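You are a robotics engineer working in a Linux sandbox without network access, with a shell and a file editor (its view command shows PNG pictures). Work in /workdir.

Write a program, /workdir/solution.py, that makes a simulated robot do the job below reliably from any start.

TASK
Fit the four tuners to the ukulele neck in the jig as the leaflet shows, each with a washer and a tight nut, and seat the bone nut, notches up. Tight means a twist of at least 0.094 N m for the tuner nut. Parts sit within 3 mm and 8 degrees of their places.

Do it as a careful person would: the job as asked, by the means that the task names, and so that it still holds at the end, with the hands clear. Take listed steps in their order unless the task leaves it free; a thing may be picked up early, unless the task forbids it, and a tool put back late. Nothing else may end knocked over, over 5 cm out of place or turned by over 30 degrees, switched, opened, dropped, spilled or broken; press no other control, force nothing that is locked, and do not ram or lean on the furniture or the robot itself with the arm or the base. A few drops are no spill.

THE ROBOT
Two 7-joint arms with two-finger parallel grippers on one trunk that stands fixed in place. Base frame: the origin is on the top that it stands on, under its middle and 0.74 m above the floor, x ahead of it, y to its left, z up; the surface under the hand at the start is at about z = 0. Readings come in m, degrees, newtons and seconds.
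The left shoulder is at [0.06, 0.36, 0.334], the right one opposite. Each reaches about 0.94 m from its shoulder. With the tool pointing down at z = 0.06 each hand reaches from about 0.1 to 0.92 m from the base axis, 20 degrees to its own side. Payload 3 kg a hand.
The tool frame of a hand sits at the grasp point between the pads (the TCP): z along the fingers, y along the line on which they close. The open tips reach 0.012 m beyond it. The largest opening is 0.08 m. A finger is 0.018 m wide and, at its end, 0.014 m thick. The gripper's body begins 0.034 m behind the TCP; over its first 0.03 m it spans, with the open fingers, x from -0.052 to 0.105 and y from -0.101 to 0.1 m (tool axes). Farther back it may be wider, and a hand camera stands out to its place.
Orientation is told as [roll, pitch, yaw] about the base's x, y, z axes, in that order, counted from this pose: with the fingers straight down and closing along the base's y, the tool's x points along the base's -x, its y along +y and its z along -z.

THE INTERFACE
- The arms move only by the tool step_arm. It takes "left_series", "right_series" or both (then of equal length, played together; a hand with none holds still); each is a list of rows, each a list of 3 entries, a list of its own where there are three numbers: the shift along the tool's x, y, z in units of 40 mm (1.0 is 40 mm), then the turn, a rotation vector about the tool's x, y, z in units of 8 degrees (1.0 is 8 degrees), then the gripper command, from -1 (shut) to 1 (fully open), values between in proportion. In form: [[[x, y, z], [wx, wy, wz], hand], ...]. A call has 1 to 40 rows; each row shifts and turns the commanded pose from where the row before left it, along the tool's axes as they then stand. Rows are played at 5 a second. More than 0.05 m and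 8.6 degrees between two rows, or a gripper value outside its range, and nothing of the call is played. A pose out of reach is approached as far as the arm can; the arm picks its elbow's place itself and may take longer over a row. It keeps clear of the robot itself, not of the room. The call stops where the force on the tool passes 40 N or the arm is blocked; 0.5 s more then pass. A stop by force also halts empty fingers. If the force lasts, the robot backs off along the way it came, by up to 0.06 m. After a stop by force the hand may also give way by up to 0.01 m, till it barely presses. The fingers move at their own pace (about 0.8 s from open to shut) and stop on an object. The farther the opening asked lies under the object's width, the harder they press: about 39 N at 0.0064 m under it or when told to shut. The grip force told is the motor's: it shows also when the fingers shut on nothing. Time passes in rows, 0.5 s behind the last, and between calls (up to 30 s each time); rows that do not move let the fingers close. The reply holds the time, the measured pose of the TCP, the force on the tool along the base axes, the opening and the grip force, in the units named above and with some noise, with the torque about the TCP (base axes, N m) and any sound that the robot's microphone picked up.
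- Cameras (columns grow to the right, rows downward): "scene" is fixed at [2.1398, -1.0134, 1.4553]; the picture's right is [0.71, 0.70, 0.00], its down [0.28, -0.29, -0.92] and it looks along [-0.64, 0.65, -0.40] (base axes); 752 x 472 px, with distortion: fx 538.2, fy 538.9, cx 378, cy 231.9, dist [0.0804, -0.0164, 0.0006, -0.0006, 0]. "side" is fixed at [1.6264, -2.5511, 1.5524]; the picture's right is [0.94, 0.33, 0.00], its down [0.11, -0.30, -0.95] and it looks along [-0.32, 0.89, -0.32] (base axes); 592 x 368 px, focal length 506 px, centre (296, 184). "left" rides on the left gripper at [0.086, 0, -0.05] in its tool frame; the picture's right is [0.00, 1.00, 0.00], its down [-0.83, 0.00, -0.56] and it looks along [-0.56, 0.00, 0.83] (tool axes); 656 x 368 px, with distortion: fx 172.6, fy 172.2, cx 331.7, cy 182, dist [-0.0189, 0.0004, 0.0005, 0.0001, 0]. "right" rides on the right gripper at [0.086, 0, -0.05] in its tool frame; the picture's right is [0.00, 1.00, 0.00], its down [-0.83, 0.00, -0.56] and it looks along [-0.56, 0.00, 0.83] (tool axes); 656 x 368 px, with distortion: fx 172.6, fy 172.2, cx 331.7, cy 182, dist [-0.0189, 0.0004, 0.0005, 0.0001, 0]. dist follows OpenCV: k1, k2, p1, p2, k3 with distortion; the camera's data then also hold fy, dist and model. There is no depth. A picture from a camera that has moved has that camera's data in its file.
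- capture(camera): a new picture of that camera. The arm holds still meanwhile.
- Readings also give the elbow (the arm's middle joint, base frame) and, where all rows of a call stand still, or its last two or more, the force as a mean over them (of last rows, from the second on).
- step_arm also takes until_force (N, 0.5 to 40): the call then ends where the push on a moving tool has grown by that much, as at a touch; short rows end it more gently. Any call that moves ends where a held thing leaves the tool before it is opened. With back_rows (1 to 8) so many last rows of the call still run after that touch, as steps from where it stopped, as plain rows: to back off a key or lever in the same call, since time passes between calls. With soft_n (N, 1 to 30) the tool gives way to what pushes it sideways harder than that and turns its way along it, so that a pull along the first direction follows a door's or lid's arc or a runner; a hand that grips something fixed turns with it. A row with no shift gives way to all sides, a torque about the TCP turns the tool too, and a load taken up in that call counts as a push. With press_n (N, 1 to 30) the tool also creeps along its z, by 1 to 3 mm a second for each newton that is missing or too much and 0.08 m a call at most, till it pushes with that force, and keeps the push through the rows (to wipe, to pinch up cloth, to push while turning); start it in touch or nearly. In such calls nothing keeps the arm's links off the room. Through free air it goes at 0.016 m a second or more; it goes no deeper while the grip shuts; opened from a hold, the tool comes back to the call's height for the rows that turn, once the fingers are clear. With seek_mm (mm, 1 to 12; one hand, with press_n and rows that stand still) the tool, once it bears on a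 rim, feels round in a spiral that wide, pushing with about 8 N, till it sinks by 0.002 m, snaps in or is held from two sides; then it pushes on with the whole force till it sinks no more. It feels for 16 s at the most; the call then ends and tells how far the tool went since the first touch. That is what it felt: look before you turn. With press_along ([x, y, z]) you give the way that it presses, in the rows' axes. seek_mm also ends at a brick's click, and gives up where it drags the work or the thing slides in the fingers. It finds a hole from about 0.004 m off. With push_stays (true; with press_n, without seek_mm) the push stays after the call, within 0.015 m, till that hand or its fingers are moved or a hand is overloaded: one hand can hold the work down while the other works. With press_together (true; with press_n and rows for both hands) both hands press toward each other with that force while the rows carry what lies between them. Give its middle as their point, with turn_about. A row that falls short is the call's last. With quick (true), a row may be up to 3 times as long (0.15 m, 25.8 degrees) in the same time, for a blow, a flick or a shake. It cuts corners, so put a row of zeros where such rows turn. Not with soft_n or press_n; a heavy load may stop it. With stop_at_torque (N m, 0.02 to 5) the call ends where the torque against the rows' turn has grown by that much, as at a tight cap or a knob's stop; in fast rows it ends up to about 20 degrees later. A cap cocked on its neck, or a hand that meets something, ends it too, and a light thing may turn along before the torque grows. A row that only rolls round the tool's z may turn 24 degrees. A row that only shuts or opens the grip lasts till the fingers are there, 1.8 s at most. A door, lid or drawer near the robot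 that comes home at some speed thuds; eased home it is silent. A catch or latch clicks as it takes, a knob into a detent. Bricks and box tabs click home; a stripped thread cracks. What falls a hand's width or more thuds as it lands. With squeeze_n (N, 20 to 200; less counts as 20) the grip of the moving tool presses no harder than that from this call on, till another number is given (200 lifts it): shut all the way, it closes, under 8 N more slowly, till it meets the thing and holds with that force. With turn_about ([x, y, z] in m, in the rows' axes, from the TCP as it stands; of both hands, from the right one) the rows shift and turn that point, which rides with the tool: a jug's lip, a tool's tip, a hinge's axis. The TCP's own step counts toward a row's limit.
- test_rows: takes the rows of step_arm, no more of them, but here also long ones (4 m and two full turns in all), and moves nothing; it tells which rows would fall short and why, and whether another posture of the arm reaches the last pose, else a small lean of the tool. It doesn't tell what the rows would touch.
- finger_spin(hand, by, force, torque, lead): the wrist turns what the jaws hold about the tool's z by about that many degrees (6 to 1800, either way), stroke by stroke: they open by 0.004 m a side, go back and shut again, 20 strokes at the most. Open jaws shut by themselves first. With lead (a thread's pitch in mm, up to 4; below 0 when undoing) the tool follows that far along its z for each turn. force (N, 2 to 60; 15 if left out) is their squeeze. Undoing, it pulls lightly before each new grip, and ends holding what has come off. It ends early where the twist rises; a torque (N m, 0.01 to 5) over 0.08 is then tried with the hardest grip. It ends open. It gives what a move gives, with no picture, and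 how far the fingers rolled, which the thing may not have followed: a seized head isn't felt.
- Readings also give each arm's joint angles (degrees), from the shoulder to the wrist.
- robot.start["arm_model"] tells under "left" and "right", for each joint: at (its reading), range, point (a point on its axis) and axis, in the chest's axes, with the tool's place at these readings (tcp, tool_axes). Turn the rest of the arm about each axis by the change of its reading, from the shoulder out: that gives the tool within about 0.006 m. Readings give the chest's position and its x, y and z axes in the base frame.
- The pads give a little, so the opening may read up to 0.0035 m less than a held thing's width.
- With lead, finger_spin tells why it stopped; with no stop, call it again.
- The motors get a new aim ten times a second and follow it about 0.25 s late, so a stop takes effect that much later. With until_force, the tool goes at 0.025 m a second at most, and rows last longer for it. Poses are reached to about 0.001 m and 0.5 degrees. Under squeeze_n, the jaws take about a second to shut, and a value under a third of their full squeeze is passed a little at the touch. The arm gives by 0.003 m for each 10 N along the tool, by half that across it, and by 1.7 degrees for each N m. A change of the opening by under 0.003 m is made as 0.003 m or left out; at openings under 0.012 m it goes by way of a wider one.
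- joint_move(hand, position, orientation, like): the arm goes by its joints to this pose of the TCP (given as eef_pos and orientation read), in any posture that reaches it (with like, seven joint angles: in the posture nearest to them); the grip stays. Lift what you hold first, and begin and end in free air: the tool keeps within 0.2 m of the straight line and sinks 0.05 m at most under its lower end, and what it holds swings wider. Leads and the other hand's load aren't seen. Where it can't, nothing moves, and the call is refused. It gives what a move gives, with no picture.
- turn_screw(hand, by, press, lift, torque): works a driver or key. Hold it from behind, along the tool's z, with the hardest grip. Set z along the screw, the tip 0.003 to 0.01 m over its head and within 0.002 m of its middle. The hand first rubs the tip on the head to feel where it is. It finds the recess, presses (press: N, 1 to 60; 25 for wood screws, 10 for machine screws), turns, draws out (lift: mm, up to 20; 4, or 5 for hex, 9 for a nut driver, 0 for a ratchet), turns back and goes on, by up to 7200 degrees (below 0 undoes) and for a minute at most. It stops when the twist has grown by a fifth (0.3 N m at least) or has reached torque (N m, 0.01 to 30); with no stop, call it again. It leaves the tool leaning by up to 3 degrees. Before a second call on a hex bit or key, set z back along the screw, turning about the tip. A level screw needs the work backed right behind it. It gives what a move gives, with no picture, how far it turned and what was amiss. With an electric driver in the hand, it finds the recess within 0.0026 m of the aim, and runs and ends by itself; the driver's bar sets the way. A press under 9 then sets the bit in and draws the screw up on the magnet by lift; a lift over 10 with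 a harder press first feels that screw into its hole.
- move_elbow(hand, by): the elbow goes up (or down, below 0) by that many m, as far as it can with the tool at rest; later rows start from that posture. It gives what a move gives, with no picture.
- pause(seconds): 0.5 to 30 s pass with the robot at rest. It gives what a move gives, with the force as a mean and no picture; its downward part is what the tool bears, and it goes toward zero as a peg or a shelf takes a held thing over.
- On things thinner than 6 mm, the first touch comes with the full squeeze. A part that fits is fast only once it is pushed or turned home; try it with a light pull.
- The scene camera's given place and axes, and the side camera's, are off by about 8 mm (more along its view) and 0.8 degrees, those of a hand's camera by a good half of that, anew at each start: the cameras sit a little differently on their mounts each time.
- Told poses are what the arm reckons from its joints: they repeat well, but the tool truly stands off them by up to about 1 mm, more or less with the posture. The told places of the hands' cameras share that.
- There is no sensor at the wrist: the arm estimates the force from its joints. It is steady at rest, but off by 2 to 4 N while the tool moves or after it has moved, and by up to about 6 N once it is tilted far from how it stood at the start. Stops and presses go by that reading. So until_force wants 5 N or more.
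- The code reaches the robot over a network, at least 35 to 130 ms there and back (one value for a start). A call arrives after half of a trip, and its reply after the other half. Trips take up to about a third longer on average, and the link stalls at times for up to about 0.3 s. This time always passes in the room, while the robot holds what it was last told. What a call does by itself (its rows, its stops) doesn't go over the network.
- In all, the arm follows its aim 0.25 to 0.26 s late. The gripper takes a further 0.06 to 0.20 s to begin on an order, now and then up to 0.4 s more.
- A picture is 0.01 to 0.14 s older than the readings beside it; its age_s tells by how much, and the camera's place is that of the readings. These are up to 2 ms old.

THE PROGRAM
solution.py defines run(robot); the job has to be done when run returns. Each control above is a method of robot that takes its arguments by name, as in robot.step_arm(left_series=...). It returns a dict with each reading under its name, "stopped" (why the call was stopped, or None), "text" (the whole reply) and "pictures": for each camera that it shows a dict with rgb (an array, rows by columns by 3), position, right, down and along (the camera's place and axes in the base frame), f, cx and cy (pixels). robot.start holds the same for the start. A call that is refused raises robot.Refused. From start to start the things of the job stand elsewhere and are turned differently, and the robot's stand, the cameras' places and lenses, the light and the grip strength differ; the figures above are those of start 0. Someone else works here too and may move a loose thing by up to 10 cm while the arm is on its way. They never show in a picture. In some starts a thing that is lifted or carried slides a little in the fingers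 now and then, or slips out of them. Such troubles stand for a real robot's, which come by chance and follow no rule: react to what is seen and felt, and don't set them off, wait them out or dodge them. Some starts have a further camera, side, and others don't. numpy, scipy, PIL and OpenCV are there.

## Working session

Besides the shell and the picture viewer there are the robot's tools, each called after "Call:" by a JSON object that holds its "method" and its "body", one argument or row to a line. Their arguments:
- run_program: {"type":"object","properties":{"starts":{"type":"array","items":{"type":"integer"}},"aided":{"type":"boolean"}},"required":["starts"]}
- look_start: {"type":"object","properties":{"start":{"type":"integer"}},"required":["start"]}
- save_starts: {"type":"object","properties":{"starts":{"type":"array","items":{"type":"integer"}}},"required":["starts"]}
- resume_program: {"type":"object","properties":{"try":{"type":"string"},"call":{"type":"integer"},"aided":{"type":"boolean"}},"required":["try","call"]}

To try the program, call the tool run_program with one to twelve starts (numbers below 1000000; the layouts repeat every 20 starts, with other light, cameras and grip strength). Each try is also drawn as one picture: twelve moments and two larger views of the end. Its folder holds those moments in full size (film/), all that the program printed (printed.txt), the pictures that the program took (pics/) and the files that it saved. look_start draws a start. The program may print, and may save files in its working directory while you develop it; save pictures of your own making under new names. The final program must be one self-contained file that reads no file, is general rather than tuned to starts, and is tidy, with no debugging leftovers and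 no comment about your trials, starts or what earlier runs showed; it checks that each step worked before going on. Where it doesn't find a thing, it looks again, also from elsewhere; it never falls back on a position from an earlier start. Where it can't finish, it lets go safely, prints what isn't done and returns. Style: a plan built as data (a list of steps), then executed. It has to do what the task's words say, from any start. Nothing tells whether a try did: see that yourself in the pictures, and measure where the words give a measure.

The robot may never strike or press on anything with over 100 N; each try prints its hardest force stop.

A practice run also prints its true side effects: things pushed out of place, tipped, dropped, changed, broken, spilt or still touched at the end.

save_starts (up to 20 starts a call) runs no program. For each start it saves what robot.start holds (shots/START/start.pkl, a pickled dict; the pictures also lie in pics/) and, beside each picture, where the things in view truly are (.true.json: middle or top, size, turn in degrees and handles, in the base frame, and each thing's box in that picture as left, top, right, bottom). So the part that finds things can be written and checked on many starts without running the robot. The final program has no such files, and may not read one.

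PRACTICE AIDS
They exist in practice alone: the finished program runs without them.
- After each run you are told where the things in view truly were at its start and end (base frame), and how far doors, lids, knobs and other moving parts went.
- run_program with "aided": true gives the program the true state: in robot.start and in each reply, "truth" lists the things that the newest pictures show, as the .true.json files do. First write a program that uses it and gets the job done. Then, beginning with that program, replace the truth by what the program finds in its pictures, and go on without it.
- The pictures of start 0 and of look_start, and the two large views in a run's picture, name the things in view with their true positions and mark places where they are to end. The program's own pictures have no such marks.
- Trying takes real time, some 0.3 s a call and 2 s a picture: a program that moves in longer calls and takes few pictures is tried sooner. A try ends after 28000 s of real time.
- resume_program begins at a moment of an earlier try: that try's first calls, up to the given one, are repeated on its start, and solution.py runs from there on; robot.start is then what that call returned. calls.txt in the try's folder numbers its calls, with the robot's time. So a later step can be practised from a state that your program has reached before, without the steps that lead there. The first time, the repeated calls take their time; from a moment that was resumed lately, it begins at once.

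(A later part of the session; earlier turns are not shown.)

```bash
cd /workdir; cat src/70_stock.py
```

```text
# ---------------------------------------------------------------- keeping track of things

OVERVIEWS = [(560, -40, 180), (480, -40, 180), (470, -220, 90)]  # tool x, y and yaw
SURVEY = [(90, 0, 90), (90, 120, 90), (-90, 120, 90), (-90, 0, 90), (0, -60, 0)]  # ahead, outward and yaw
SURVEY_CENTRES = [(70, -350, 10), (70, 350, 10), (70, -110, 10), (70, 110, 10)]  # on the mat
HEAD_MIDDLE = (0, -150, HEAD_TOP)


def over_posts(height, yaws, side=0):
    return [shift(x, y, height) @ turn(Z, yaw) for x, y in POSTS if x * side >= 0 for yaw in yaws]


SEATS = {  # in the jig's frame
    TUNERS[1]: over_posts(POCKET_FLOOR, [0], 1),
    TUNERS[-1]: over_posts(POCKET_FLOOR, [180], -1),
    NECK: [np.eye(4)],
    WASHER: over_posts(HEAD_TOP, range(0, 360, 30)),
    NUT: over_posts(HEAD_TOP + WASHER_HEIGHT, range(0, 360, 30)),
    BONE: [shift(0, SLOT_Y, SLOT_FLOOR) @ turn(Z, yaw) for yaw in (-90, 90)]}


def flat_distance(first, second):
    return np.linalg.norm((np.asarray(first) - second)[:2])


class Stock(Bench):
    """The bench, kept up to date from pictures."""

    def __init__(self, robot):
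        super().__init__(robot)
        self.mat = self.leaflet = self.jig = self.neck = None
        self.calibrated = []
        self.mirages = []  # the things that turned out not to be where they were believed

    def parts(self, kind):
        return [thing for thing in self.things if thing.kind is kind]

    def fitted(self, kind):
        return [part for part in self.parts(kind) if part.seat is not None]

    def loose(self, kind):
        return [part for part in self.parts(kind) if part.seat is None]

    def missing(self, kind):
        return kind.count - len(self.parts(kind))

    def vacant(self, part):
        """The seats for a part that no other one has taken."""
        taken = [other.seat[:3, 3] for other in self.fitted(part.kind) if other is not part]
        return [seat for seat in SEATS[part.shape] if all(flat_distance(seat[:3, 3], place) > 5 for place in taken)]

    def seat_near(self, part):
        """The vacant seat that a part is in or right above, if any."""
        local, centre = inverse(self.jig.pose) @ part.pose, part.shape.centre
        seats = [seat for seat in self.vacant(part)
                 if flat_distance(apply(seat, centre), apply(local, centre)) < 3 and local[2, 3] > seat[2, 3] - 5]
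        return min(seats, key=lambda seat: gap(seat, local)[1], default=None)

    def seat_of(self, part):
        """The seat in which a part is seen to sit, if any."""
        seat, local = self.seat_near(part), inverse(self.jig.pose) @ part.pose
        if seat is None:
            return None
        distance, angle = gap(seat, local)
        return seat if distance < 2.2 and (tilt(local) if part.shape in (WASHER, NUT) else angle) < 7 else None

    def ground(self):
        return Ground([self.mat, self.jig] + [self.neck] * (self.neck.seat is not None))

    def screens(self, place, but=None):
        """The things that may hide a place from a camera."""
        return [thing for thing in self.things
                if thing is not but and (thing.kind is None or flat_distance(thing.centre, place) < 100)]

    def forget(self, part):
        self.things.remove(part)
        self.mirages.append(part)

    def move_jig(self, pose):
        self.jig.put(pose)
        for thing in self.things:
            if thing.seat is not None:
                thing.put(pose @ thing.seat)

    # ------------------------------------------------------------ the jig and the neck

    def find_fixtures(self):
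        """Find the mat, the leaflet, the jig and the neck from high above."""
        arm, views, tuners = self.call_on(self.right), [], self.fitted(TUNER_KIND)
        for x, y, yaw in OVERVIEWS:
            self.travel(arm, tool_down((x, y + self.swing, 290), yaw))
            views.append(arm.look())
        mat = self.mat.pose if self.calibrated else find_mat(views)
        leaflet, _ = find_flat(LEAFLET, mat @ shift(-207), (30, 130), 6, views)
        neck, neck_score = find_neck(mat, views)
        if tuners and abs(neck[2, 3]) < 5 and tilt(neck) < 3:  # nothing but the jig holds it at this height
            jig, jig_score = fit(NECK, shift(*neck[:2, 3]) @ turn(Z, bearing(neck[:3, 0])), views, FLAT), neck_score
        else:
            jig, jig_score = find_flat(JIG, self.jig.pose if self.calibrated else mat,
                                       (110, 110) if self.swing else (40, 60), 12, views, [Thing(NECK, neck), *tuners])
        if neck_score < 0.35 or jig_score < (0.25 if tuners else 0.4):
            raise Trouble("the jig and the neck were not both found")
        if not self.things:
            self.things = [Thing(shape, mat) for shape in (MAT, LEAFLET, JIG, NECK)]
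            self.mat, self.leaflet, self.jig, self.neck = self.things
        for thing, pose in zip(self.things, (mat, leaflet, jig, neck)):
            thing.put(pose)
        self.move_jig(jig)

    def calibrate(self, name):
        """Measure where a camera sits on its hand, from views of the jig all round."""
        arm, views = self.call_on(getattr(self, name)), []
        for yaw, y, height in ((0, -150, 100), (90, -150, 100), (180, -150, 100), (180, 20, 170), (0, 60, 170)):
            views += self.looks(arm, apply(self.jig.pose, (0, y, BLOCK_TOP)), [(30, 0)], height, -yaw * arm.side)
        before = arm.mount
        jig = fit_mount(arm, JIG, self.jig.pose, views, (10, 8, 6) + COARSE, [self.neck])
        if match(JIG, jig, views, [self.neck]) < 0.55:
            arm.mount = before
            raise Astray(f"the {name} camera's pictures do not agree on the jig")
        self.move_jig(jig)
        self.calibrated.append(arm)

    def look_at_head(self, arm, yaw=None):
        return self.looks(arm, apply(self.jig.pose, HEAD_MIDDLE), AROUND, 105, yaw, 3)

    def refit_jig(self, views):
        """Correct the jig's place, by the neck once that is in it; tells whether the pictures show it."""
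        frame = self.jig.pose @ shift(*HEAD_MIDDLE)
        shape, hiding = (JIG, self.things[3:]) if self.neck.seat is None else (NECK, self.things[4:])
        hiding = [thing for thing in hiding if thing in self.screens(frame[:3, 3])]
        pose = fit(shape, self.jig.pose, views, (2, 2, 0, 0, 0, 0.3), COARSE, hiding, frame)
        shown = match(shape, pose, views, hiding) > 0.3
        if shown:
            self.move_jig(pose)
        return shown

    def measure_jig(self, arm, yaw=None):
        views = self.look_at_head(arm, yaw)
        if not self.refit_jig(views):
            raise Astray("the jig is not where it was")
        return views

    def measure_neck(self):
        """Measure from close by how the neck lies."""
        arm = self.call_on(self.left)
        views = self.looks(arm, apply(self.neck.pose, HEAD_MIDDLE), AROUND, 105, count=3)
        views += self.looks(arm, apply(self.neck.pose, (0, 60, FRETBOARD_TOP)), AROUND, 130, count=2)
        pose, score = best_fit(NECK, [self.neck.pose], views, (3, 3, 3, 2, 2, 1), (6, 5) + COARSE, self.things[4:])
        if score < 0.3:
            raise Astray("the neck is not where it was")
        self.neck.put(pose)

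    # ------------------------------------------------------------ the small parts

    def is_new(self, part):
        """Whether a part that was made out in pictures is one of the missing ones."""
        return (self.missing(part.kind) > 0
                and all(np.linalg.norm(part.centre - other.centre) > 8 for other in self.parts(part.kind))
                and all(part.clearance(other) > -1.5 for other in self.things if other.kind))

    def is_plain(self, part, views):
        """Whether pictures from afar leave no doubt of a part; any cluster of corners resembles a nut."""
        return (part.score > part.kind.sure
                and all(flat_distance(part.centre, mirage.centre) > 6 for mirage in self.mirages)
                and (part.kind is not NUT_KIND or tint(NUT_KIND, part.centre, views, self.things[:4]) > 0.035))

    def notice(self, kind, views, centre):
        """Add the missing parts of a kind that the pictures show plainly; gives the doubtful ones."""
        ground, cells, hunches = self.ground(), centre + grid(steps(230, 1.5), steps(230, 1.5))[:, :, 0], []
        places = [spot for spot in spots(kind, cells, views, ground, self.things[:4])
                  if apply(inverse(self.mat.pose), spot)[0] < 258]
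        for thorough, most in ((False, 10), (True, 3)):
            known = [thing for thing in self.things if thing.kind]
            places = [spot for spot in places
                      if all(part.shape.distance(apply(inverse(part.pose), [spot]))[0] > 4 for part in known)]
            found = [identify(kind, spot, views, ground, self.screens(spot), thorough)
                     for spot in places[:most + self.missing(kind)] if self.missing(kind)]
            for part in sorted(found, key=lambda part: -part.score):
                on_post = kind is NUT_KIND and self.seat_near(part) is not None
                if part.score > 0.75 * kind.sure and self.is_new(part) and not on_post:
                    (self.things if self.is_plain(part, views) else hunches).append(part)
        return sorted(hunches, key=lambda part: -part.score)

    def follow_up(self, hunches):
        """Keep those of some doubtful parts that two close looks bear out."""
        for part in itertools.islice(filter(self.is_new, hunches), 3):
            self.things.append(part)
            arm = self.call_on(self.arms_for(part.centre)[0])
            try:
                if self.inspect(arm, part):
                    self.inspect(arm, part, 80)
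            except Trouble:
                self.forget(part)
                raise

    def survey(self, centre, kinds):
        """Look for missing parts about a place on the mat."""
        centre = apply(self.mat.pose, centre)
        arm, views = self.call_on(self.arms_for(centre)[0]), []
        for ahead, outward, yaw in SURVEY:
            target = np.clip(centre + (ahead, outward * arm.side, 0), (300, -600, 10), (640, 600, 10))
            views += self.looks(arm, target, [(50, 0)], 190, -yaw * arm.side)
        for hunches in [self.notice(kind, views, centre) for kind in kinds if self.missing(kind)]:
            self.follow_up(hunches)

    def search_head(self, kind):
        """Look for a part that has fallen into one of its seats or onto the neck's head."""
        views, hunches = self.measure_jig(self.call_on(self.arms_for(self.jig.centre)[0])), []
        hiding = self.screens(apply(self.jig.pose, HEAD_MIDDLE))
        for shape in kind.shapes:
            seated = [raised(self.jig.pose @ seat @ turn(Z, yaw), height) for yaw in steps(12, 6)
                      for seat in self.vacant(Thing(shape, self.jig.pose, kind)) for height in np.arange(0, 8, 1.6)]
            options = [(seated, 0.28)] if seated else []
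            if shape in (WASHER, NUT):
                places = apply(self.jig.pose, grid(steps(30, 1.5), steps(66, 1.5) - 136, [HEAD_TOP]))
                options.append((spread(kind.flat_turns, places), 0.8 * kind.sure))
            for poses, least in options:
                found = [Thing(shape, pose, kind, match(shape, pose, views, hiding))
                         for pose in search(shape, np.array(poses), views, 1.0, 1, 8)]
                hunches += [part for part in found if part.score > least]
        self.follow_up(sorted(hunches, key=lambda part: -part.score))

    def find_missing(self, kind):
        """Look for the parts of a kind that are not accounted for, first where the last one was lost."""
        lost = [part.centre for part in self.mirages if part.kind is kind][-1:]
        centres = [apply(inverse(self.mat.pose), place) for place in lost]
        centres += sorted(SURVEY_CENTRES, key=lambda centre: sum(
            flat_distance(apply(self.mat.pose, centre), place) for place in lost))
        fell_near_head = any(flat_distance(place, apply(self.jig.pose, HEAD_MIDDLE)) < 110 for place in lost)
        if self.missing(kind) and fell_near_head and (kind is TUNER_KIND or self.neck.seat is not None):
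            self.search_head(kind)
        for centre in centres:
            if self.missing(kind):
                self.survey(centre, [kind])

    def least_match(self, part):
        """Less proof is needed of a part at a seat, where it is expected and partly hidden."""
        return part.kind.sure * (1.0 if self.seat_near(part) is None else 0.7)

    def second_look(self, part, views):
        """What the pictures show where a part is believed to be."""
        spot = apply(part.pose, part.kind.anchor_of(part.shape))
        scene = part.kind, spot, views, self.ground(), self.screens(spot, part)
        found = identify(*scene, False, [part.pose])
        if found.score < self.least_match(part) + 0.1 or tilt(found.pose) > 3:
            found = max(found, identify(*scene, True, [found.pose]), key=lambda option: option.score)
        return found

    def inspect(self, arm, part, swing=0):
        """Look at a part and its neighbours till it is seen where it was last seen; tells whether it is there."""
        for _ in range(3):
            place = part.centre
            views = self.looks(arm, place, AROUND, 105, tool_yaw(arm.aim) + swing, 3)
            neighbours = [other for kind in KINDS for other in self.loose(kind)
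                          if other is not part and flat_distance(other.centre, place) < 60]
            for other in [part] + neighbours:
                found = self.second_look(other, views)
                if found.score > (self.least_match(found) if other is part else other.score):
                    other.shape, other.score = found.shape, found.score
                    other.put(found.pose)
                elif other is part or found.score < 0.6 * other.kind.sure:
                    self.forget(other)
            if part not in self.things or np.linalg.norm(part.centre - place) < 3.5:
                return part in self.things
            swing = 80
        self.forget(part)
        return False

    def locate(self, kind):
        """A loose part of a kind, seen from close by: one that lies on the work, or else one that stands well."""
        for _ in range(4):
            self.find_missing(kind)
            if not self.loose(kind):
                break
            part = min(self.loose(kind), key=lambda part: (
                part.snags + tilt(part.pose) / 60 - part.score - 9 * (part.centre[2] > BLOCK_TOP)))
            if self.inspect(self.call_on(self.arms_for(part.centre)[0]), part):
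                return part
        raise Trouble(f"no loose {kind.name} was found")
```

```bash
cd /workdir; cat src/80_handling.py
```

```text
# ---------------------------------------------------------------- grasps and seats

ALL_ROUND = range(0, 360, 15)


@dataclass(frozen=True, eq=False)
class Grasp:
    pose: np.ndarray  # of the tool in the part's frame, as the jaws close
    hold: np.ndarray  # of the part in the tool's frame, once it is pressed between them
    width: float
    cost: float
    lowest: float  # how far above its seat the part is brought; None if the grasp only serves to move it


def grasps(frame, width, headings, leans, pads, lowest=None, cost=0.0, skews=(0,)):
    """Grasps that close across a frame's z, lean about the closing line and have its origin at (x, z) on the pads."""
    found = []
    for heading, lean, skew, (x, z) in itertools.product(headings, leans, skews, pads):
        jaws, pad = frame @ tool_down((0, 0, 0), heading) @ turn(Y, lean), shift(-x, 0, -z)
        found.append(Grasp(jaws @ turn(X, skew) @ pad, inverse(jaws @ pad), width,
                           cost + 0.5 * abs(lean) + abs(skew) + 2 * abs(x), lowest))
    return found


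def tuner_grasps(side):
    bush, knob = shift(0, 0, 26), shift(31, 5 * side, 6) @ turn(X, 90)
    return (grasps(bush, 7.7, ALL_ROUND, steps(30, 10), [(0, 2)], -4)
            + grasps(bush, 7.7, ALL_ROUND, steps(90, 10), [(0, 2), (-4, 8), (4, 8)])
            + grasps(knob, 5.6, (0, 180), steps(180, 15), [(0, 8)], cost=30, skews=steps(20, 10)))


def neck_grasps():
    return [grasp for y in (20, 0, 45, -25, 70) for heading, lowest in ((-90, -1.5), (90, None))
            for grasp in grasps(shift(0, y, 70), 38.9 + 0.039 * y, [heading], steps(20, 10), [(0, 6)],
                                lowest, abs(y - 20) / 2)]


def washer_grasps():
    rim, headings = shift(0, 0, WASHER_HEIGHT / 2), np.arange(0, 360, 7.5)
    return [grasp for lean in steps(20, 5)
            for grasp in grasps(rim, 17, headings, [lean], [(0, 5.5 + 0.12 * abs(lean))], 9.5)
            ] + grasps(rim, 17, ALL_ROUND, [0], [(0, 11.3)], 9.5, cost=40)


def nut_grasps():
    middle, flats = shift(0, 0, NUT_HEIGHT / 2), range(0, 360, 60)
    return (grasps(middle, 13.1, flats, [0], [(0, 10)], 3)
            + grasps(middle, 13.1, flats, steps(90, 10), [(x, 10) for x in (0, -6, 6, -9, 9)])
            + grasps(middle, 14.0, ALL_ROUND, steps(90, 10), [(x, 10) for x in (0, -5, 5)], cost=25))


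def bone_grasps():
    faces, ends = (-90, 90), (0, 180)
    return (grasps(shift(0, 0, 7.5), 5, faces, [0], [(x, 10.2) for x in (0, -4, 4)], 1)
            + grasps(shift(0, 0, 6), 5, faces, steps(60, 10), [(x, 9) for x in (0, -12, 12)])
            + grasps(shift(0, 0, 5), 36, ends, steps(180, 10), [(0, 9), (-7.5, 10.9), (7.5, 10.9)]))


@dataclass(frozen=True, eq=False)
class Recipe:
    """How a part is held and brought into its seat."""
    grasps: list
    hover: float  # height over the seat at which it is clear of everything
    entered: float  # if it stops higher than this over the seat, it stands on a rim
    force: float  # that ends the way down
    squeeze: float = 200


RECIPES = {
    TUNERS[1]: Recipe(tuner_grasps(1), 14, 3.5, 12),
    TUNERS[-1]: Recipe(tuner_grasps(-1), 14, 3.5, 12),
    NECK: Recipe(neck_grasps(), 38, 2, 12),
    WASHER: Recipe(washer_grasps(), 26, 15, 5, squeeze=20),
    NUT: Recipe(nut_grasps(), 25, 12.5, 6),
    BONE: Recipe(bone_grasps(), 12, 2.2, 8)}
MARGINS = [(14, 3.0, 0), (9, 1.5, 20), (5, 0.5, 50)]  # opening over the part's width, room kept, cost
LANE_X, LANE_Y, LANE_HEIGHT = 115, 265, 75  # the way round the jig on which parts are carried
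RELEASE = 9  # how much wider than the part the jaws open to let go


def drawn_back(pose, length):
    """A tool pose drawn back along the jaws' faces, as nearly upward as they allow."""
    return shift(*length * unit(Z - pose[2, 1] * pose[:3, 1])) @ pose


def hand_tilt(pose):
    return 180 - tilt(pose)


def attitudes(shape, hold, width, drop=0.0):
    """Tool poses that set a held part on a spot at the origin, with their costs; round it the floor may drop."""
    fingers, options = finger_shape(round(width + RELEASE)).corners, []
    for lean in steps(55, 5):
        tool = FINGERS_DOWN @ turn(Y, lean)
        bottom, fingertip, hand = (apply(tool, corners)[:, 2].min() for corners in (
            apply(hold, shape.corners), fingers, HAND.corners + 3 * Z))
        fall = max(0, bottom - min(fingertip, hand + drop) + 1)
        if fall < 5:
            options.append((tilt(tool @ hold) + 0.3 * abs(lean) + 3 * fall + 0.2 * drop,
                            raised(tool, fall + 0.5 - bottom)))
    return sorted(options, key=lambda option: option[0])


# ---------------------------------------------------------------- taking and putting down

class Handler(Stock):
    """Plans and makes the moves with a part in the hand."""

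    def jaws_fit(self, arm, pose, opening, margin, ignore=None):
        """Whether the hand can come down to a pose with this opening, keeping a margin to its sides."""
        return (all(arm.reaches(drawn_back(pose, back), 3, 170) for back in (0, 40))
                and self.room(arm, pose, opening, ignore) > -0.4
                and all(self.room(arm, drawn_back(pose, back), opening, ignore) > margin
                        for back in (margin + 0.6, 10, 20, 30, 40)))

    def takings(self, part, rate):
        """Arm, grasp and opening for each way to take a part, roomy and well rated ones first."""
        options = []
        for rank, arm in enumerate(self.arms_for(part.centre)):
            for grasp in RECIPES[part.shape].grasps:
                pose = part.pose @ grasp.pose
                cost = rate(arm, grasp) if hand_tilt(pose) < 52 else None
                if cost is not None:
                    cost += 100 * rank + hand_tilt(pose) / 2 + arm.strain(pose)
                    options += [(cost + extra, arm, grasp, grasp.width + wider, margin)
                                for wider, margin, extra in MARGINS]
        for _, arm, grasp, opening, margin in sorted(options, key=lambda option: option[0]):
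            pose, shut = part.pose @ grasp.pose, grasp.width + 2
            if (self.jaws_fit(arm, pose, opening, margin) and self.room(arm, pose, shut, part) > -0.4
                    and Thing(finger_shape(round(shut)), np.eye(4)).clearance(Thing(part.shape, grasp.hold)) > 0):
                yield arm, grasp, opening

    def free_seats(self, arm, part, grasp):
        """Vacant seats and the tool pose at each: the least strained first, and those behind others."""
        options = [(seat, raised(self.jig.pose @ seat @ grasp.pose, max(0, grasp.lowest))) for seat in self.vacant(part)]
        return sorted(options, key=lambda option: arm.strain(option[1]) - flat_distance(option[1][:3, 3], part.centre) / 20)

    def fittings(self, part):
        """Arm, grasp, opening and seat for each way to fit a part from where it lies."""
        def rate(arm, grasp):
            if grasp.lowest is None or (part is self.neck and arm is self.right):
                return None
            if part.shape in (WASHER, NUT):
                return grasp.cost
            return min((grasp.cost + arm.strain(pose) for _, pose in self.free_seats(arm, part, grasp)), default=None)

        for arm, grasp, opening in self.takings(part, rate):
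            for seat, pose in self.free_seats(arm, part, grasp):
                if arm.reaches(pose) and self.jaws_fit(arm, pose, grasp.width + RELEASE, 0.5, part):
                    yield arm, grasp, opening, seat
                    break

    def clear_spots(self, arm, part):
        """Level spots with room for a part, each with the drop around it: on the mat and on the neck's rest."""
        heights = Ground([thing for thing in self.things if thing is not part])
        disc = np.vstack([ring(radius, 0, 40) for radius in range(4, 56, 6)])
        places = apply(self.mat.pose, grid(np.arange(-50, 215, 12), steps(460, 12)).reshape(-1, 3))
        places = [place + heights.under(place) * Z for place in places
                  if np.ptp(heights.under(place + disc)) == 0 and heights.under(place) < MAT_TOP + 1]
        places.sort(key=lambda place: flat_distance(place, part.centre) + flat_distance(place, arm.shoulder + 430 * X))
        return {0.0: places[:30:5], REST_TOP - MAT_TOP: [apply(self.mat.pose, REST_MIDDLE)]}

    def ways_down(self, part, hold, width):
        """Cost, tool pose and drop of the attitudes in which a part can be set down, the best first."""
        drops = [0.0] + [REST_TOP - MAT_TOP] * (self.neck.seat is not None)
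        return sorted(((cost, tool, drop) for drop in drops for cost, tool in attitudes(part.shape, hold, width, drop)[:3]),
                      key=lambda option: option[0])

    def resting_places(self, arm, part, hold, width):
        """Tool poses that leave a part on a clear spot, as upright as may be."""
        if part is self.neck:
            rest = self.mat.pose @ shift(REST_MIDDLE[0], 0, REST_TOP - HEAD_BOTTOM + 1)
            poses = [rest @ about(HEAD.centre, turn(Z, yaw)) @ inverse(hold) for yaw in sorted(steps(12, 3), key=abs)]
        else:
            places = self.clear_spots(arm, part)
            poses = [shift(*place) @ turn(Z, yaw + self.swing) @ shift(*-apply(tool @ hold, part.shape.centre)[:2]) @ tool
                     for _, tool, drop in self.ways_down(part, hold, width) for place in places[drop]
                     for yaw in sorted(steps(180, 30), key=lambda yaw: abs(yaw + 45 * arm.side))]
        for pose in poses:
            if (arm.reaches(pose) and self.jaws_fit(arm, pose, width + RELEASE, 0.5, part)
                    and all(Thing(part.shape, raised(pose @ hold, 3)).clearance(thing) > 0
                            for thing in self.things if thing is not part)):
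                yield pose

    def take_to_fit(self, part):
        """Take a part so that it can be fitted; gives the arm, the grasp and the seat, or None."""
        for arm, grasp, opening, seat in itertools.islice(self.fittings(part), 20):
            if self.take(arm, part, grasp, opening):
                return arm, grasp, seat
        return None

    def rearrange(self, part):
        """Move a part that cannot be fitted from where it lies to a clear spot."""
        def rate(_, grasp):
            costs = [0] if part is self.neck else [way[0] for way in self.ways_down(part, grasp.hold, grasp.width)]
            return costs[0] + grasp.cost / 2 if costs else None

        for arm, grasp, opening in itertools.islice(self.takings(part, rate), 60):
            can_rest = next(self.resting_places(arm, part, grasp.hold, grasp.width), None) is not None
            if can_rest and self.take(arm, part, grasp, opening):
                return self.set_aside(arm)
        raise Trouble("there is no room to take hold of the part")

    def reach_round(self, arm, part, grasp, opening):
        """Bring the open jaws down round a part; tells whether the arm has a way there."""
        pose = part.pose @ grasp.pose
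        self.call_on(arm).asked_opening = opening
        way = self.route(arm, drawn_back(pose, 40))
        if way is None or not arm.can_follow(way + [pose]):
            return False
        self.follow(arm, way)
        self.check_still_there(part, arm.look())
        arm.move(drawn_back(pose, 20), stride=10)
        arm.feel(pose, 4, 8)
        if gap(arm.pose, pose)[0] > 2:
            raise Trouble("the jaws met something on their way down")
        arm.centre_jaws(pose)
        return True

    def take(self, arm, part, grasp, opening):
        """Grip and lift a part; tells whether the arm has a way there."""
        if not self.reach_round(arm, part, grasp, opening):
            return False
        miss = (inverse(arm.pose) @ part.pose @ grasp.pose)[:3, 3]
        arm.grip(0, RECIPES[part.shape].squeeze)
        if not arm.holds(grasp.width):
            arm.grip(opening)
            if part.kind and part.snags > 1:
                self.forget(part)
            raise Trouble("the jaws did not close on the part")
        arm.load, arm.hold, arm.held_width = part, shift(miss[0], 0, miss[2]) @ grasp.hold, grasp.width
        if not arm.move(raised(arm.aim, 60 if part is self.neck else 25), stride=8) or not arm.holds(grasp.width):
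            raise Trouble("the part did not come up with the jaws")
        return True

    def check_still_there(self, part, view):
        hiding = self.screens(part.centre, part)
        pose = fit(part.shape, part.pose, [view], FLAT, COARSE[2:], hiding)
        found, expected = support(part.shape, pose, [view], hiding)
        moved = found < 0.2 * (expected - 15) or np.linalg.norm(apply(pose, part.shape.centre) - part.centre) > 3
        if moved and not part.snags:
            raise (Astray if part is self.neck else Trouble)("the part has moved")

    def let_go(self, arm):
        arm.load = None
        arm.grip(arm.held_width + RELEASE)
        arm.move(drawn_back(arm.aim, 30), stride=8)

    def set_aside(self, arm):
        for pose in itertools.islice(self.resting_places(arm, arm.load, arm.hold, arm.held_width), 12):
            way = self.route(arm, raised(pose, 20))
            if way and arm.can_follow(way + [pose]):
                self.follow(arm, way)
                arm.feel(pose, 3, 7)
                return self.let_go(arm)
        raise Trouble("there is no clear spot to put the part down")

    def check_hold(self, arm, view):
        """See whether a tuner or the bone nut has slid down or turned between the jaws."""
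        part = arm.load
        if part.kind in (TUNER_KIND, BONE_KIND):
            spins = steps(15 * (part.kind is TUNER_KIND), 2.5)
            poses = np.array([raised(part.pose, -slide) @ turn(Z, spin) for slide in np.arange(-2, 9, 0.7) for spin in spins])
            pose = search(part.shape, poses, [view], 1.0, 1)[0]
            pose = fit(part.shape, pose, [view], (0.1, 0.1, 1.5, 0, 0, spins.max() / 4), frame=pose)
            if match(part.shape, pose, [view]) > max(0.35, match(part.shape, part.pose, [view]) + 0.16):
                arm.hold = inverse(arm.pose) @ pose
                part.put(pose)

    def over(self, arm, seat, height):
        """The tool pose that has its load this high over a seat."""
        return raised(self.jig.pose @ seat @ inverse(arm.hold), height)

    def lane(self, arm, end):
        """Tool poses that lead to the head over the open mat; a part that fell beside the neck would be out of reach."""
        (x, y, _), (end_x, end_y, end_z) = apply(inverse(self.jig.pose), [arm.aim[:3, 3], end[:3, 3]])
        beside = (LANE_X, np.clip(y, -LANE_Y, LANE_Y), LANE_HEIGHT)
        if abs(x) < 40 and abs(y) < 215:
            return []
        if arm.load.kind is TUNER_KIND and y < -215:
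            places = [(end_x, -LANE_Y, end_z)]
        else:
            places = [beside, (LANE_X, end_y, end_z)]
        return [shift(*place) @ turn(Z, bearing(place - arm.shoulder) - bearing(end[:3, 3] - arm.shoulder))
                @ shift(*-end[:3, 3]) @ end for place in apply(self.jig.pose, places)]

    def carry(self, arm, seat):
        """Bring the load over its seat, and measure both from there."""
        hover, views = RECIPES[arm.load.shape].hover, []
        for pose in self.lane(arm, self.over(arm, seat, hover + 12)):
            way = self.route(arm, pose)
            if way:
                self.follow(arm, way)
        for height in (hover + 12, hover):
            views.append(arm.look())
            self.check_hold(arm, views[-1])
            if not self.refit_jig(views) and height == hover:
                self.measure_jig(arm)
            self.travel(arm, self.over(arm, seat, height))

    def insert(self, arm, seat, lowest):
        """Lower the load into its seat, trying small offsets while it lands on a rim."""
        recipe = RECIPES[arm.load.shape]
        self.carry(arm, seat)
        for offset in np.vstack([ring(0, 0, 1), ring(0.8, 0, 5), ring(1.6, 0, 8)]):
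            aside = shift(*offset)
            if offset.any():
                arm.move(raised(arm.aim, 2.5), aside @ self.over(arm, seat, self.height_over(arm, seat) + 2.5))
            arm.feel(aside @ self.over(arm, seat, lowest), 2, recipe.force)
            if not arm.holds(arm.held_width):
                raise Trouble("the part has slipped out of the jaws")
            if self.height_over(arm, seat) < recipe.entered:
                return
        raise Trouble("the part does not go into its place")

    def height_over(self, arm, seat):
        return arm.pose[2, 3] - self.over(arm, seat, 0)[2, 3]
```

```bash
cd /workdir; cat src/90_job.py; cat dev/trace.py dev/snap.py
```

```text
# ---------------------------------------------------------------- the job

NUT_TORQUE = 0.16  # N m, well over what counts as tight
THREAD_PITCH = 1.0
THREAD_LENGTH = POCKET_FLOOR + BUSH_TOP - HEAD_TOP - WASHER_HEIGHT  # above the washer

PRESSES = {WASHER_KIND: (12.5, 6), BONE_KIND: (0, 14)}  # opening of the jaws and force


class Job(Handler):
    """The steps of the leaflet."""

    def fit_part(self, kind, count):
        """Fit small parts of a kind till this many are in place."""
        for _ in range(3 + count - len(self.fitted(kind))):
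            if len(self.fitted(kind)) >= count:
                return
            part = self.locate(kind)
            arm, seat = self.arms_for(part.centre)[0], self.seat_near(part)
            try:
                if kind is NUT_KIND and seat is not None and tilt(part.pose) < 20:
                    self.finish_nut(arm, part, seat)
                elif self.seat_of(part) is not None:
                    part.seat = self.seat_of(part)
                elif kind is WASHER_KIND and seat is not None:
                    self.settle(arm, part, seat)
                else:
                    self.bring_home(part)
            finally:
                part.snags += part.seat is None
        if len(self.fitted(kind)) < count:
            raise Trouble(f"the {kind.name} could not be set up for fitting")

    def bring_home(self, part):
        taken = self.take_to_fit(part)
        if taken is None:
            return self.rearrange(part)
        arm, grasp, seat = taken
        self.insert(arm, seat, grasp.lowest)
        if part.kind is NUT_KIND:
            return self.tighten(arm, part, seat, grasp, THREAD_LENGTH)
        self.let_go(arm)
        self.settle(arm, part, seat)

    def settle(self, arm, part, seat):
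        """Press a washer or the bone nut home with the fingertips, and look whether the part sits in its seat."""
        part.put(self.jig.pose @ seat)
        if part.kind in PRESSES:
            arm.asked_opening, force = PRESSES[part.kind]
            top = tool_down((*part.pose[:2, 3], part.high[2] + FINGERTIP), tool_yaw(arm.aim))
            self.travel(arm, raised(top, 22))
            arm.grip(arm.asked_opening)
            arm.feel(raised(top, -3), 2, force)
            arm.move(raised(top, 25), stride=8)
        part.seat = self.seat_of(part) if self.inspect(arm, part) else None
        if part.seat is None:
            raise Trouble(f"the {part.kind.name} is not seen in its place")
        self.move_jig(self.jig.pose)

    def finish_nut(self, arm, nut, seat):
        """Tighten a nut that is already on its post."""
        height = np.clip(nut.pose[2, 3] - seat[2, 3], 0, THREAD_LENGTH)
        nut.put(shift(*apply(self.jig.pose @ seat, height * Z)) @ turn(Z, bearing(nut.pose[:3, 0])))
        grasp = min((grasp for grasp in RECIPES[NUT].grasps if grasp.lowest is not None),
                    key=lambda grasp: arm.strain(nut.pose @ grasp.pose))
        if not self.reach_round(arm, nut, grasp, grasp.width + RELEASE):
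            raise Trouble("the nut on the post cannot be reached")
        self.tighten(arm, nut, seat, grasp, height)

    def tighten(self, arm, nut, seat, grasp, height):
        """Run a nut down from a height over its seat till the twist has twice risen to the torque."""
        lowest = apply(self.jig.pose @ seat, grasp.pose[:3, 3])
        arm.load, arm.held_width, stops = None, grasp.width, 0
        while stops < 2 and height > -6:
            arm.read(self.robot.finger_spin(hand=arm.name, by=720, force=15, torque=NUT_TORQUE, lead=THREAD_PITCH))
            arm.forget_aim()
            arm.asked_opening, twisted = arm.opening, "twist" in (arm.reply["stopped"] or "")
            stops += twisted
            height -= THREAD_PITCH * (arm.reply["fingers rolled"] if twisted else 720) / 360
            arm.move(shift(*lowest + max(0, height) * Z - arm.aim[:3, 3]) @ arm.aim)  # the strokes let the hand drift
        self.let_go(arm)
        nut.put(raised(self.jig.pose @ seat, max(0, height)))
        if stops < 2 or height > 2.5:
            raise Trouble("the nut does not get tight on its washer")
        nut.seat = seat

    def make_room(self):
        """Move away the parts that the hand could not get at with the neck in the jig."""
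        lying = self.neck.pose
        for kind in (NUT_KIND, BONE_KIND):
            self.find_missing(kind)
        for part in self.loose(NUT_KIND) + self.loose(BONE_KIND):
            self.neck.put(self.jig.pose)
            near = NECK.distance(apply(inverse(self.jig.pose), [part.centre + 50 * Z]))[0] < 80
            hemmed_in = near and next(self.takings(part, lambda *_: 0), None) is None
            self.neck.put(lying)
            if hemmed_in and part.snags < 2 and part in self.things:
                part.snags += 1
                if self.inspect(self.call_on(self.arms_for(part.centre)[0]), part):
                    self.rearrange(part)

    def check_tuners(self):
        """See that all tuners are still in their pockets, and put back those that are not."""
        views = self.measure_jig(self.call_on(self.right), 90)
        for tuner in self.fitted(TUNER_KIND):
            if match(tuner.shape, tuner.pose, views, self.screens(tuner.centre, tuner)) < 0.4:
                tuner.seat = None
        self.fit_part(TUNER_KIND, TUNER_KIND.count)

    def fit_neck(self):
        """Put the neck over the posts, turning it on its rest first where it lies the wrong way."""
        if flat_distance(apply(self.neck.pose, HEAD_MIDDLE), apply(self.jig.pose, HEAD_MIDDLE)) > 70:
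            self.check_tuners()
        for _ in range(3):
            self.measure_neck()
            self.neck.seat = self.seat_of(self.neck)
            if self.neck.seat is not None:
                return self.move_jig(self.jig.pose)
            try:
                taken = self.take_to_fit(self.neck)
                if taken is None:
                    self.rearrange(self.neck)
                else:
                    self.lower_neck(*taken)
            finally:
                self.neck.snags += 1
        raise Trouble("the neck is not seen to lie in the jig")

    def lower_neck(self, arm, grasp, seat):
        """Lower the neck with the left hand while the right one watches."""
        recipe = RECIPES[NECK]
        self.travel(arm, self.over(arm, seat, recipe.hover + 4))
        self.watch_neck(self.looks(self.right, apply(self.neck.pose, HEAD_MIDDLE), [(60, 0)], 95, 90))
        for height in (recipe.hover, recipe.hover - 3, 25, 14, 5):
            arm.move(self.over(arm, seat, height), stride=2, until_force=recipe.force)
            self.watch_neck([self.right.look()])
        arm.feel(self.over(arm, seat, grasp.lowest), 2, recipe.force)
        if self.height_over(arm, seat) > 12:
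            raise Trouble("the neck does not go down over the posts")
        self.let_go(arm)

    def watch_neck(self, views):
        """Measure how the neck lies in the left hand."""
        frame = self.neck.pose @ shift(*HEAD_MIDDLE)
        pose = fit(NECK, self.neck.pose, views, (3, 3, 3, 1, 1, 0.5), COARSE, frame=frame)
        if match(NECK, pose, views, self.fitted(TUNER_KIND)) < 0.28:
            raise Trouble("the neck's head is not seen where it should be")
        self.left.hold = inverse(self.left.pose) @ pose
        self.neck.put(pose)

    def clear_hands(self):
        self.park(self.left)
        self.park(self.right)

    def recover(self):
        """After a trouble: back away from the work, and put down what is still held."""
        reply, loads = self.robot.pause(seconds=1), [self.left.load, self.right.load]
        for arm in (self.left, self.right):
            arm.read(reply)
            arm.forget_aim()
            if arm.load and arm.opening < 0.5:
                lost, arm.load = arm.load, None
                if lost.kind:
                    self.forget(lost)
            if arm.pose[2, 3] < 130:
                arm.move(drawn_back(arm.aim, 45), stride=8, until_force=15)
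        for arm in (self.left, self.right):
            if arm.load:
                self.set_aside(self.call_on(arm))
        if self.neck and self.neck in loads:
            self.find_fixtures()


@dataclass(frozen=True)
class Step:
    name: str
    action: object
    arguments: tuple = ()


def one_by_one(kind, name):
    return [Step(f"{name} {count}", Job.fit_part, (kind, count)) for count in range(1, kind.count + 1)]


PLAN = [
    Step("find the jig and the neck", Job.find_fixtures),
    Step("calibrate the left camera", Job.calibrate, ("left",)),
    Step("find the small parts", Job.survey, (SURVEY_CENTRES[1], KINDS[1:])),
    Step("calibrate the right camera", Job.calibrate, ("right",)),
    Step("find the tuners", Job.survey, (SURVEY_CENTRES[0], KINDS[:1])),
    *one_by_one(TUNER_KIND, "put in tuner"),
    Step("make room for the neck", Job.make_room),
    Step("lower the neck over the posts", Job.fit_neck),
    *one_by_one(WASHER_KIND, "put on washer"),
    *one_by_one(NUT_KIND, "screw on and tighten nut"),
    Step("seat the bone nut", Job.fit_part, (BONE_KIND, 1)),
    Step("move the hands clear", Job.clear_hands)]
SWINGS = (0, 45, -45, 90, -90, 20)  # one for each try of a step


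def carry_out(job, step):
    """Try a step till it works; tells whether it did."""
    trouble = None
    for job.swing in SWINGS:
        try:
            if trouble:
                job.recover()
            if isinstance(trouble, Astray):
                job.find_fixtures()
            step.action(job, *step.arguments)
            return True
        except (Trouble, job.robot.Refused) as error:
            print(f"{step.name}: {error}")
            trouble = error
    return False


def run(robot):
    job = Job(robot)
    for number, step in enumerate(PLAN):
        if not carry_out(job, step):
            print("Not done:", "; ".join(step.name for step in PLAN[number:-1]))
            carry_out(job, Step("let go", Job.recover))
            carry_out(job, PLAN[-1])
            return
    print("The tuners, washers, nuts and the bone nut are fitted.")

import functools, io, os, traceback
LOG=open('log.txt','w',buffering=1); TRUTH={}; SHOT=[0]; CALLS=[0]
def log(*a): print(*a,file=LOG)
def f1(v): return '('+' '.join('%.1f'%x for x in np.ravel(v))+')'
def name_of(t): return t.kind.name if t.kind else 'neck'
def terr(t):
    key={'tuner':'ukulele tuner','nut':'tuner nut','bone nut':'bone','washer':'washer','neck':'ukulele neck'}[name_of(t)]
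    c=[np.array(x['centre'])*1000 for x in TRUTH.get('now',[]) if key in x['name']]
    return '' if not c else ' true%+.1f'%min(np.linalg.norm(x-t.centre) for x in c)
def show(j,t): L=inverse(j.jig.pose)@t.pose; return f"{name_of(t)}{'-' if t.shape is TUNERS[-1] else ''} {f1(L[:3,3])} y{bearing(L[:3,0]):.0f} t{tilt(L):.0f} s{t.score:.2f}{terr(t)}"
NAMED={}
for _k,_v in list(globals().items()):
    if isinstance(_v,(Shape,Kind)) or _k in ("Job","Arm","Thing"): NAMED[_k]=_v
NAMED.update(T1=TUNERS[1],T2=TUNERS[-1])
class _P(pickle.Pickler):
    def persistent_id(self,o):
        if o is ROBOT[0]: return 'robot'
        for k,v in NAMED.items():
            if o is v: return k
class _U(pickle.Unpickler):
    def persistent_load(self,k): return ROBOT[0] if k=='robot' else NAMED[k]
ROBOT=[None]
def stash(j,name,**extra):
    r=[a.reply for a in (j.left,j.right)]; j.left.reply=j.right.reply=None
    _P(open(name+'.pkl','wb')).dump(dict(job=j,**extra)); j.left.reply,j.right.reply=r
def unstash(f): return _U(open(f,'rb')).load()
def vmeta(V): return [dict(n=v.n,name=v.arm.name,tool=v.tool,opening=v.op) for v in V]
def hook(cls,name):
    def deco(f):
        old=getattr(cls,name)
        def new(*a,**k): return f(old,*a,**k)
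        setattr(cls,name,new)
        for s in PLAN:
            if s.action is old: object.__setattr__(s,'action',new)
    return deco
class Spy:
    def __init__(s,r): s.r=r; s.start=r.start; s.Refused=r.Refused
    def __getattr__(s,n):
        def call(**k):
            CALLS[0]+=1; out=getattr(s.r,n)(**k)
            if n=='capture': SHOT[0]+=1; TRUTH['now']=out.get('truth',[])
            if out.get('stopped') and 'until_force' not in k and n!='finger_spin' or any('out of reach' in x for x in out): log('   STOP',CALLS[0],n,(out.get('stopped') or 'out of reach')[:110])
            for x in out:
                if 'sound' in x or 'heard' in x: log('   SOUND',CALLS[0],out[x])
            if n=='joint_move': log('   JOINT',CALLS[0],out[k['hand']+'_joint angles'],out.get('stopped'))
            if n=='finger_spin': log('   spin',out.get('fingers rolled'),f1(np.array(out[k['hand']+'_eef_pos'])*1000),(out.get('stopped') or '')[:50])
            return out
        return call
@hook(Arm,'look')
def _(old,a): v=old(a); v.n=SHOT[0]; v.op=a.opening; LASTV.append(v); del LASTV[:-6]; return v
LASTV=[]
def snap(j,tag,V,**extra): stash(j,f'k{V[-1].n:03d}_{tag}',views=vmeta(V),**extra)
@hook(Job,'find_fixtures')
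def _(old,j):
    old(j); V=LASTV[-3:]; log(' fixtures jig',desc(j.jig.pose),'%.2f'%match(JIG,j.jig.pose,V,[j.neck]),show(j,j.neck),'%.2f'%match(NECK,j.neck.pose,V),'leaf',f1(j.leaflet.pose[:2,3]),'%.2f'%match(LEAFLET,j.leaflet.pose,V))
@hook(Job,'calibrate')
def _(old,j,n): old(j,n); log(' cal',n,desc(j.jig.pose),'%.2f'%match(JIG,j.jig.pose,LASTV[-5:],[j.neck]))
@hook(Job,'notice')
def _(old,j,kind,V,c):
    snap(j,'notice',V); b=list(j.things); H=old(j,kind,V,c)
    for t in j.things:
        if t not in b: log('  noticed',V[-1].n,show(j,t))
    return H
@hook(Job,'follow_up')
def _(old,j,H):
    for t in [t for t in H if j.is_new(t)][:3]: log('  hunch',show(j,t))
    old(j,H)
@hook(Job,'forget')
def _(old,j,t): log('  forget',show(j,t)); old(j,t)
@hook(Job,'search_head')
def _(old,j,k): log(' search head'); old(j,k)
@hook(Job,'measure_neck')
def _(old,j):
    b=j.neck.pose
    try: old(j)
    finally: V=LASTV[-5:]; snap(j,'mneck',V); L=inverse(j.jig.pose)@j.neck.pose; log('  neck at',V[-1].n,f1(apply(L,HEAD_MIDDLE)-HEAD_MIDDLE),f1(turn_vector(L)),'corr',f1(apply(j.neck.pose,HEAD_MIDDLE)-apply(b,HEAD_MIDDLE)),'m%.2f'%match(NECK,j.neck.pose,V,j.things[4:]))
@hook(Job,'survey')
def _(old,j,c,k): log(' survey',f1(c)); old(j,c,k)
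@hook(Job,'second_look')
def _(old,j,p,V):
    snap(j,'look%d'%j.things.index(p),V); f=old(j,p,V); log('  look',V[-1].n,show(j,f),'moved %.1f'%np.linalg.norm(f.centre-p.centre)); return f
@hook(Job,'check_still_there')
def _(old,j,p,v):
    snap(j,'still%d'%j.things.index(p),[v]); h=j.screens(p.centre,p); q=fit(p.shape,p.pose,[v],FLAT,COARSE[2:],h); a,b=support(p.shape,q,[v],h); log('  hover',v.n,'m%.2f w%.0f'%(a/b,b),f1(apply(q,p.shape.centre)-p.centre)); old(j,p,v)
@hook(Job,'take')
def _(old,j,a,p,g,o):
    q=p.pose@g.pose; r=old(j,a,p,g,o); log('  take',a.name,name_of(p),r,'tilt %.0f yaw %.0f open+%.0f cost %.0f'%(hand_tilt(q),tool_yaw(q),o-g.width,g.cost),'w%.1f'%a.opening,'miss',f1((a.hold-g.hold)[:3,3]) if r else ''); return r
@hook(Job,'set_aside')
def _(old,j,a): p=a.load; old(j,a); log('  set aside',show(j,p))
@hook(Job,'refit_jig')
def _(old,j,V):
    b=j.jig.pose; snap(j,'jig',V); r=old(j,V)
    n=j.jig.pose; d=apply(n,HEAD_MIDDLE)-apply(b,HEAD_MIDDLE); log('  jig',V[-1].n,len(V),r,f1(d[:2]),'m%.2f'%match(JIG if j.neck.seat is None else NECK,n,V,j.things[4:])); return r
def toff(a):
    t=a.load; key={'tuner':'ukulele tuner','nut':'tuner nut','bone nut':'bone','washer':'washer','neck':'ukulele neck'}[name_of(t)]
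    c=[np.array(x['centre'])*1000 for x in TRUTH.get('now',[]) if key in x['name']]
    return None if not c else (min(c,key=lambda x:np.linalg.norm(x-t.centre))-t.centre)@a.pose[:3,:3]
@hook(Job,'check_hold')
def _(old,j,a,v):
    p=a.load; b=a.hold; o=toff(a); snap(j,'hold',[v],off=o); m=match(p.shape,p.pose,[v]); old(j,a,v)
    if a.hold is not b or o is not None and np.abs(o).max()>1.6: log('  hold',v.n,'m%.2f w%.1f'%(m,a.opening),'true',o is not None and f1(o),'' if a.hold is b else 'CHANGED '+f1(apply(a.hold,p.shape.centre)-apply(b,p.shape.centre))+f1(turn_vector(a.hold@inverse(b))))
@hook(Job,'insert')
def _(old,j,a,seat,low):
    m=Arm.feel
    def feel(s,*p): m(s,*p); log('   tap',f1((s.pose-j.over(s,seat,0))[:3,3]))
    Arm.feel=feel
    try: old(j,a,seat,low)
    finally: Arm.feel=m
@hook(Job,'watch_neck')
def _(old,j,V):
    snap(j,'neck',V); b=j.neck.pose; old(j,V); L=inverse(j.jig.pose)@j.neck.pose; log('  watch',V[-1].n,'head',f1(apply(L,HEAD_MIDDLE)-HEAD_MIDDLE),f1(turn_vector(L)),'corr',f1(apply(j.neck.pose,HEAD_MIDDLE)-apply(b,HEAD_MIDDLE)),'m%.2f'%match(NECK,j.neck.pose,V))
_carry,_run=carry_out,run
def carry_out(j,step):
    n=PLAN.index(step) if step in PLAN else 99; stash(j,'step%02d'%n); log(f'== {n} {step.name} call {CALLS[0]} real {_time.time()-T0:.0f}'); return _carry(j,step)
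_print=print
def print(*a,**k):
    _print(*a,**k)
    if 'file' not in k: _print('!!',CALLS[0],*a,file=LOG)
def run(robot):
    global T0; T0=_time.time(); ROBOT[0]=robot=Spy(robot)
    try:
        if robot.start.get('pictures') and not robot.start.get('time_s'): return _run(robot)
        f,n=open('/workdir/dev/resume.txt').read().split(); j=unstash(f'/workdir/runs/{f}/step{int(n):02d}.pkl')['job']
        for step in PLAN[int(n):]:
            if not carry_out(j,step): break
    except Exception: log(traceback.format_exc()); raise
    finally: log('end real %.0f calls %d'%(_time.time()-T0,CALLS[0]))
exec(open('/workdir/dev/lib.py').read())
NAMED={k:v for k,v in globals().items() if isinstance(v,(Shape,Kind)) or k in ('Job','Arm','Thing')}; NAMED.update(T1=TUNERS[1],T2=TUNERS[-1])
class _U(pickle.Unpickler):
    def persistent_load(self,k): return None if k=='robot' else NAMED[k]
def rd(run): return sorted(glob.glob(f'/workdir/runs/{run}*'),key=len)[0]
def picsin(d): return sorted((f for f in glob.glob(d+'/pics/*.png') if not f.split('/')[-1].startswith('000')),key=lambda f:int(f.split('/')[-1].split('_')[0]))
def pics(run): return picsin(rd(run))
def snapf(f):
    d=_U(open(f,'rb')).load(); j=d['job']; V=[]; P=picsin(f.rsplit('/',1)[0])
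    for m in d.get('views',[]):
        p=P[m['n']-1]; js=json.load(open(p[:-3]+'json')); js['rgb']=cv2.imread(p)[:,:,::-1].copy(); a=getattr(j,m['name']); o=a.pose,a.opening; a.pose,a.opening=m['tool'],m['opening']; V.append(View(js,a)); a.pose,a.opening=o
    return j,V
def SN(run,n,tag=''): return snapf(sorted(glob.glob(rd(run)+f'/k{n:03d}_{tag}*.pkl'))[0])
def f1(v): return '('+' '.join('%.1f'%x for x in np.ravel(v))+')'
def holder(j): return j.left if j.left.load else j.right
```

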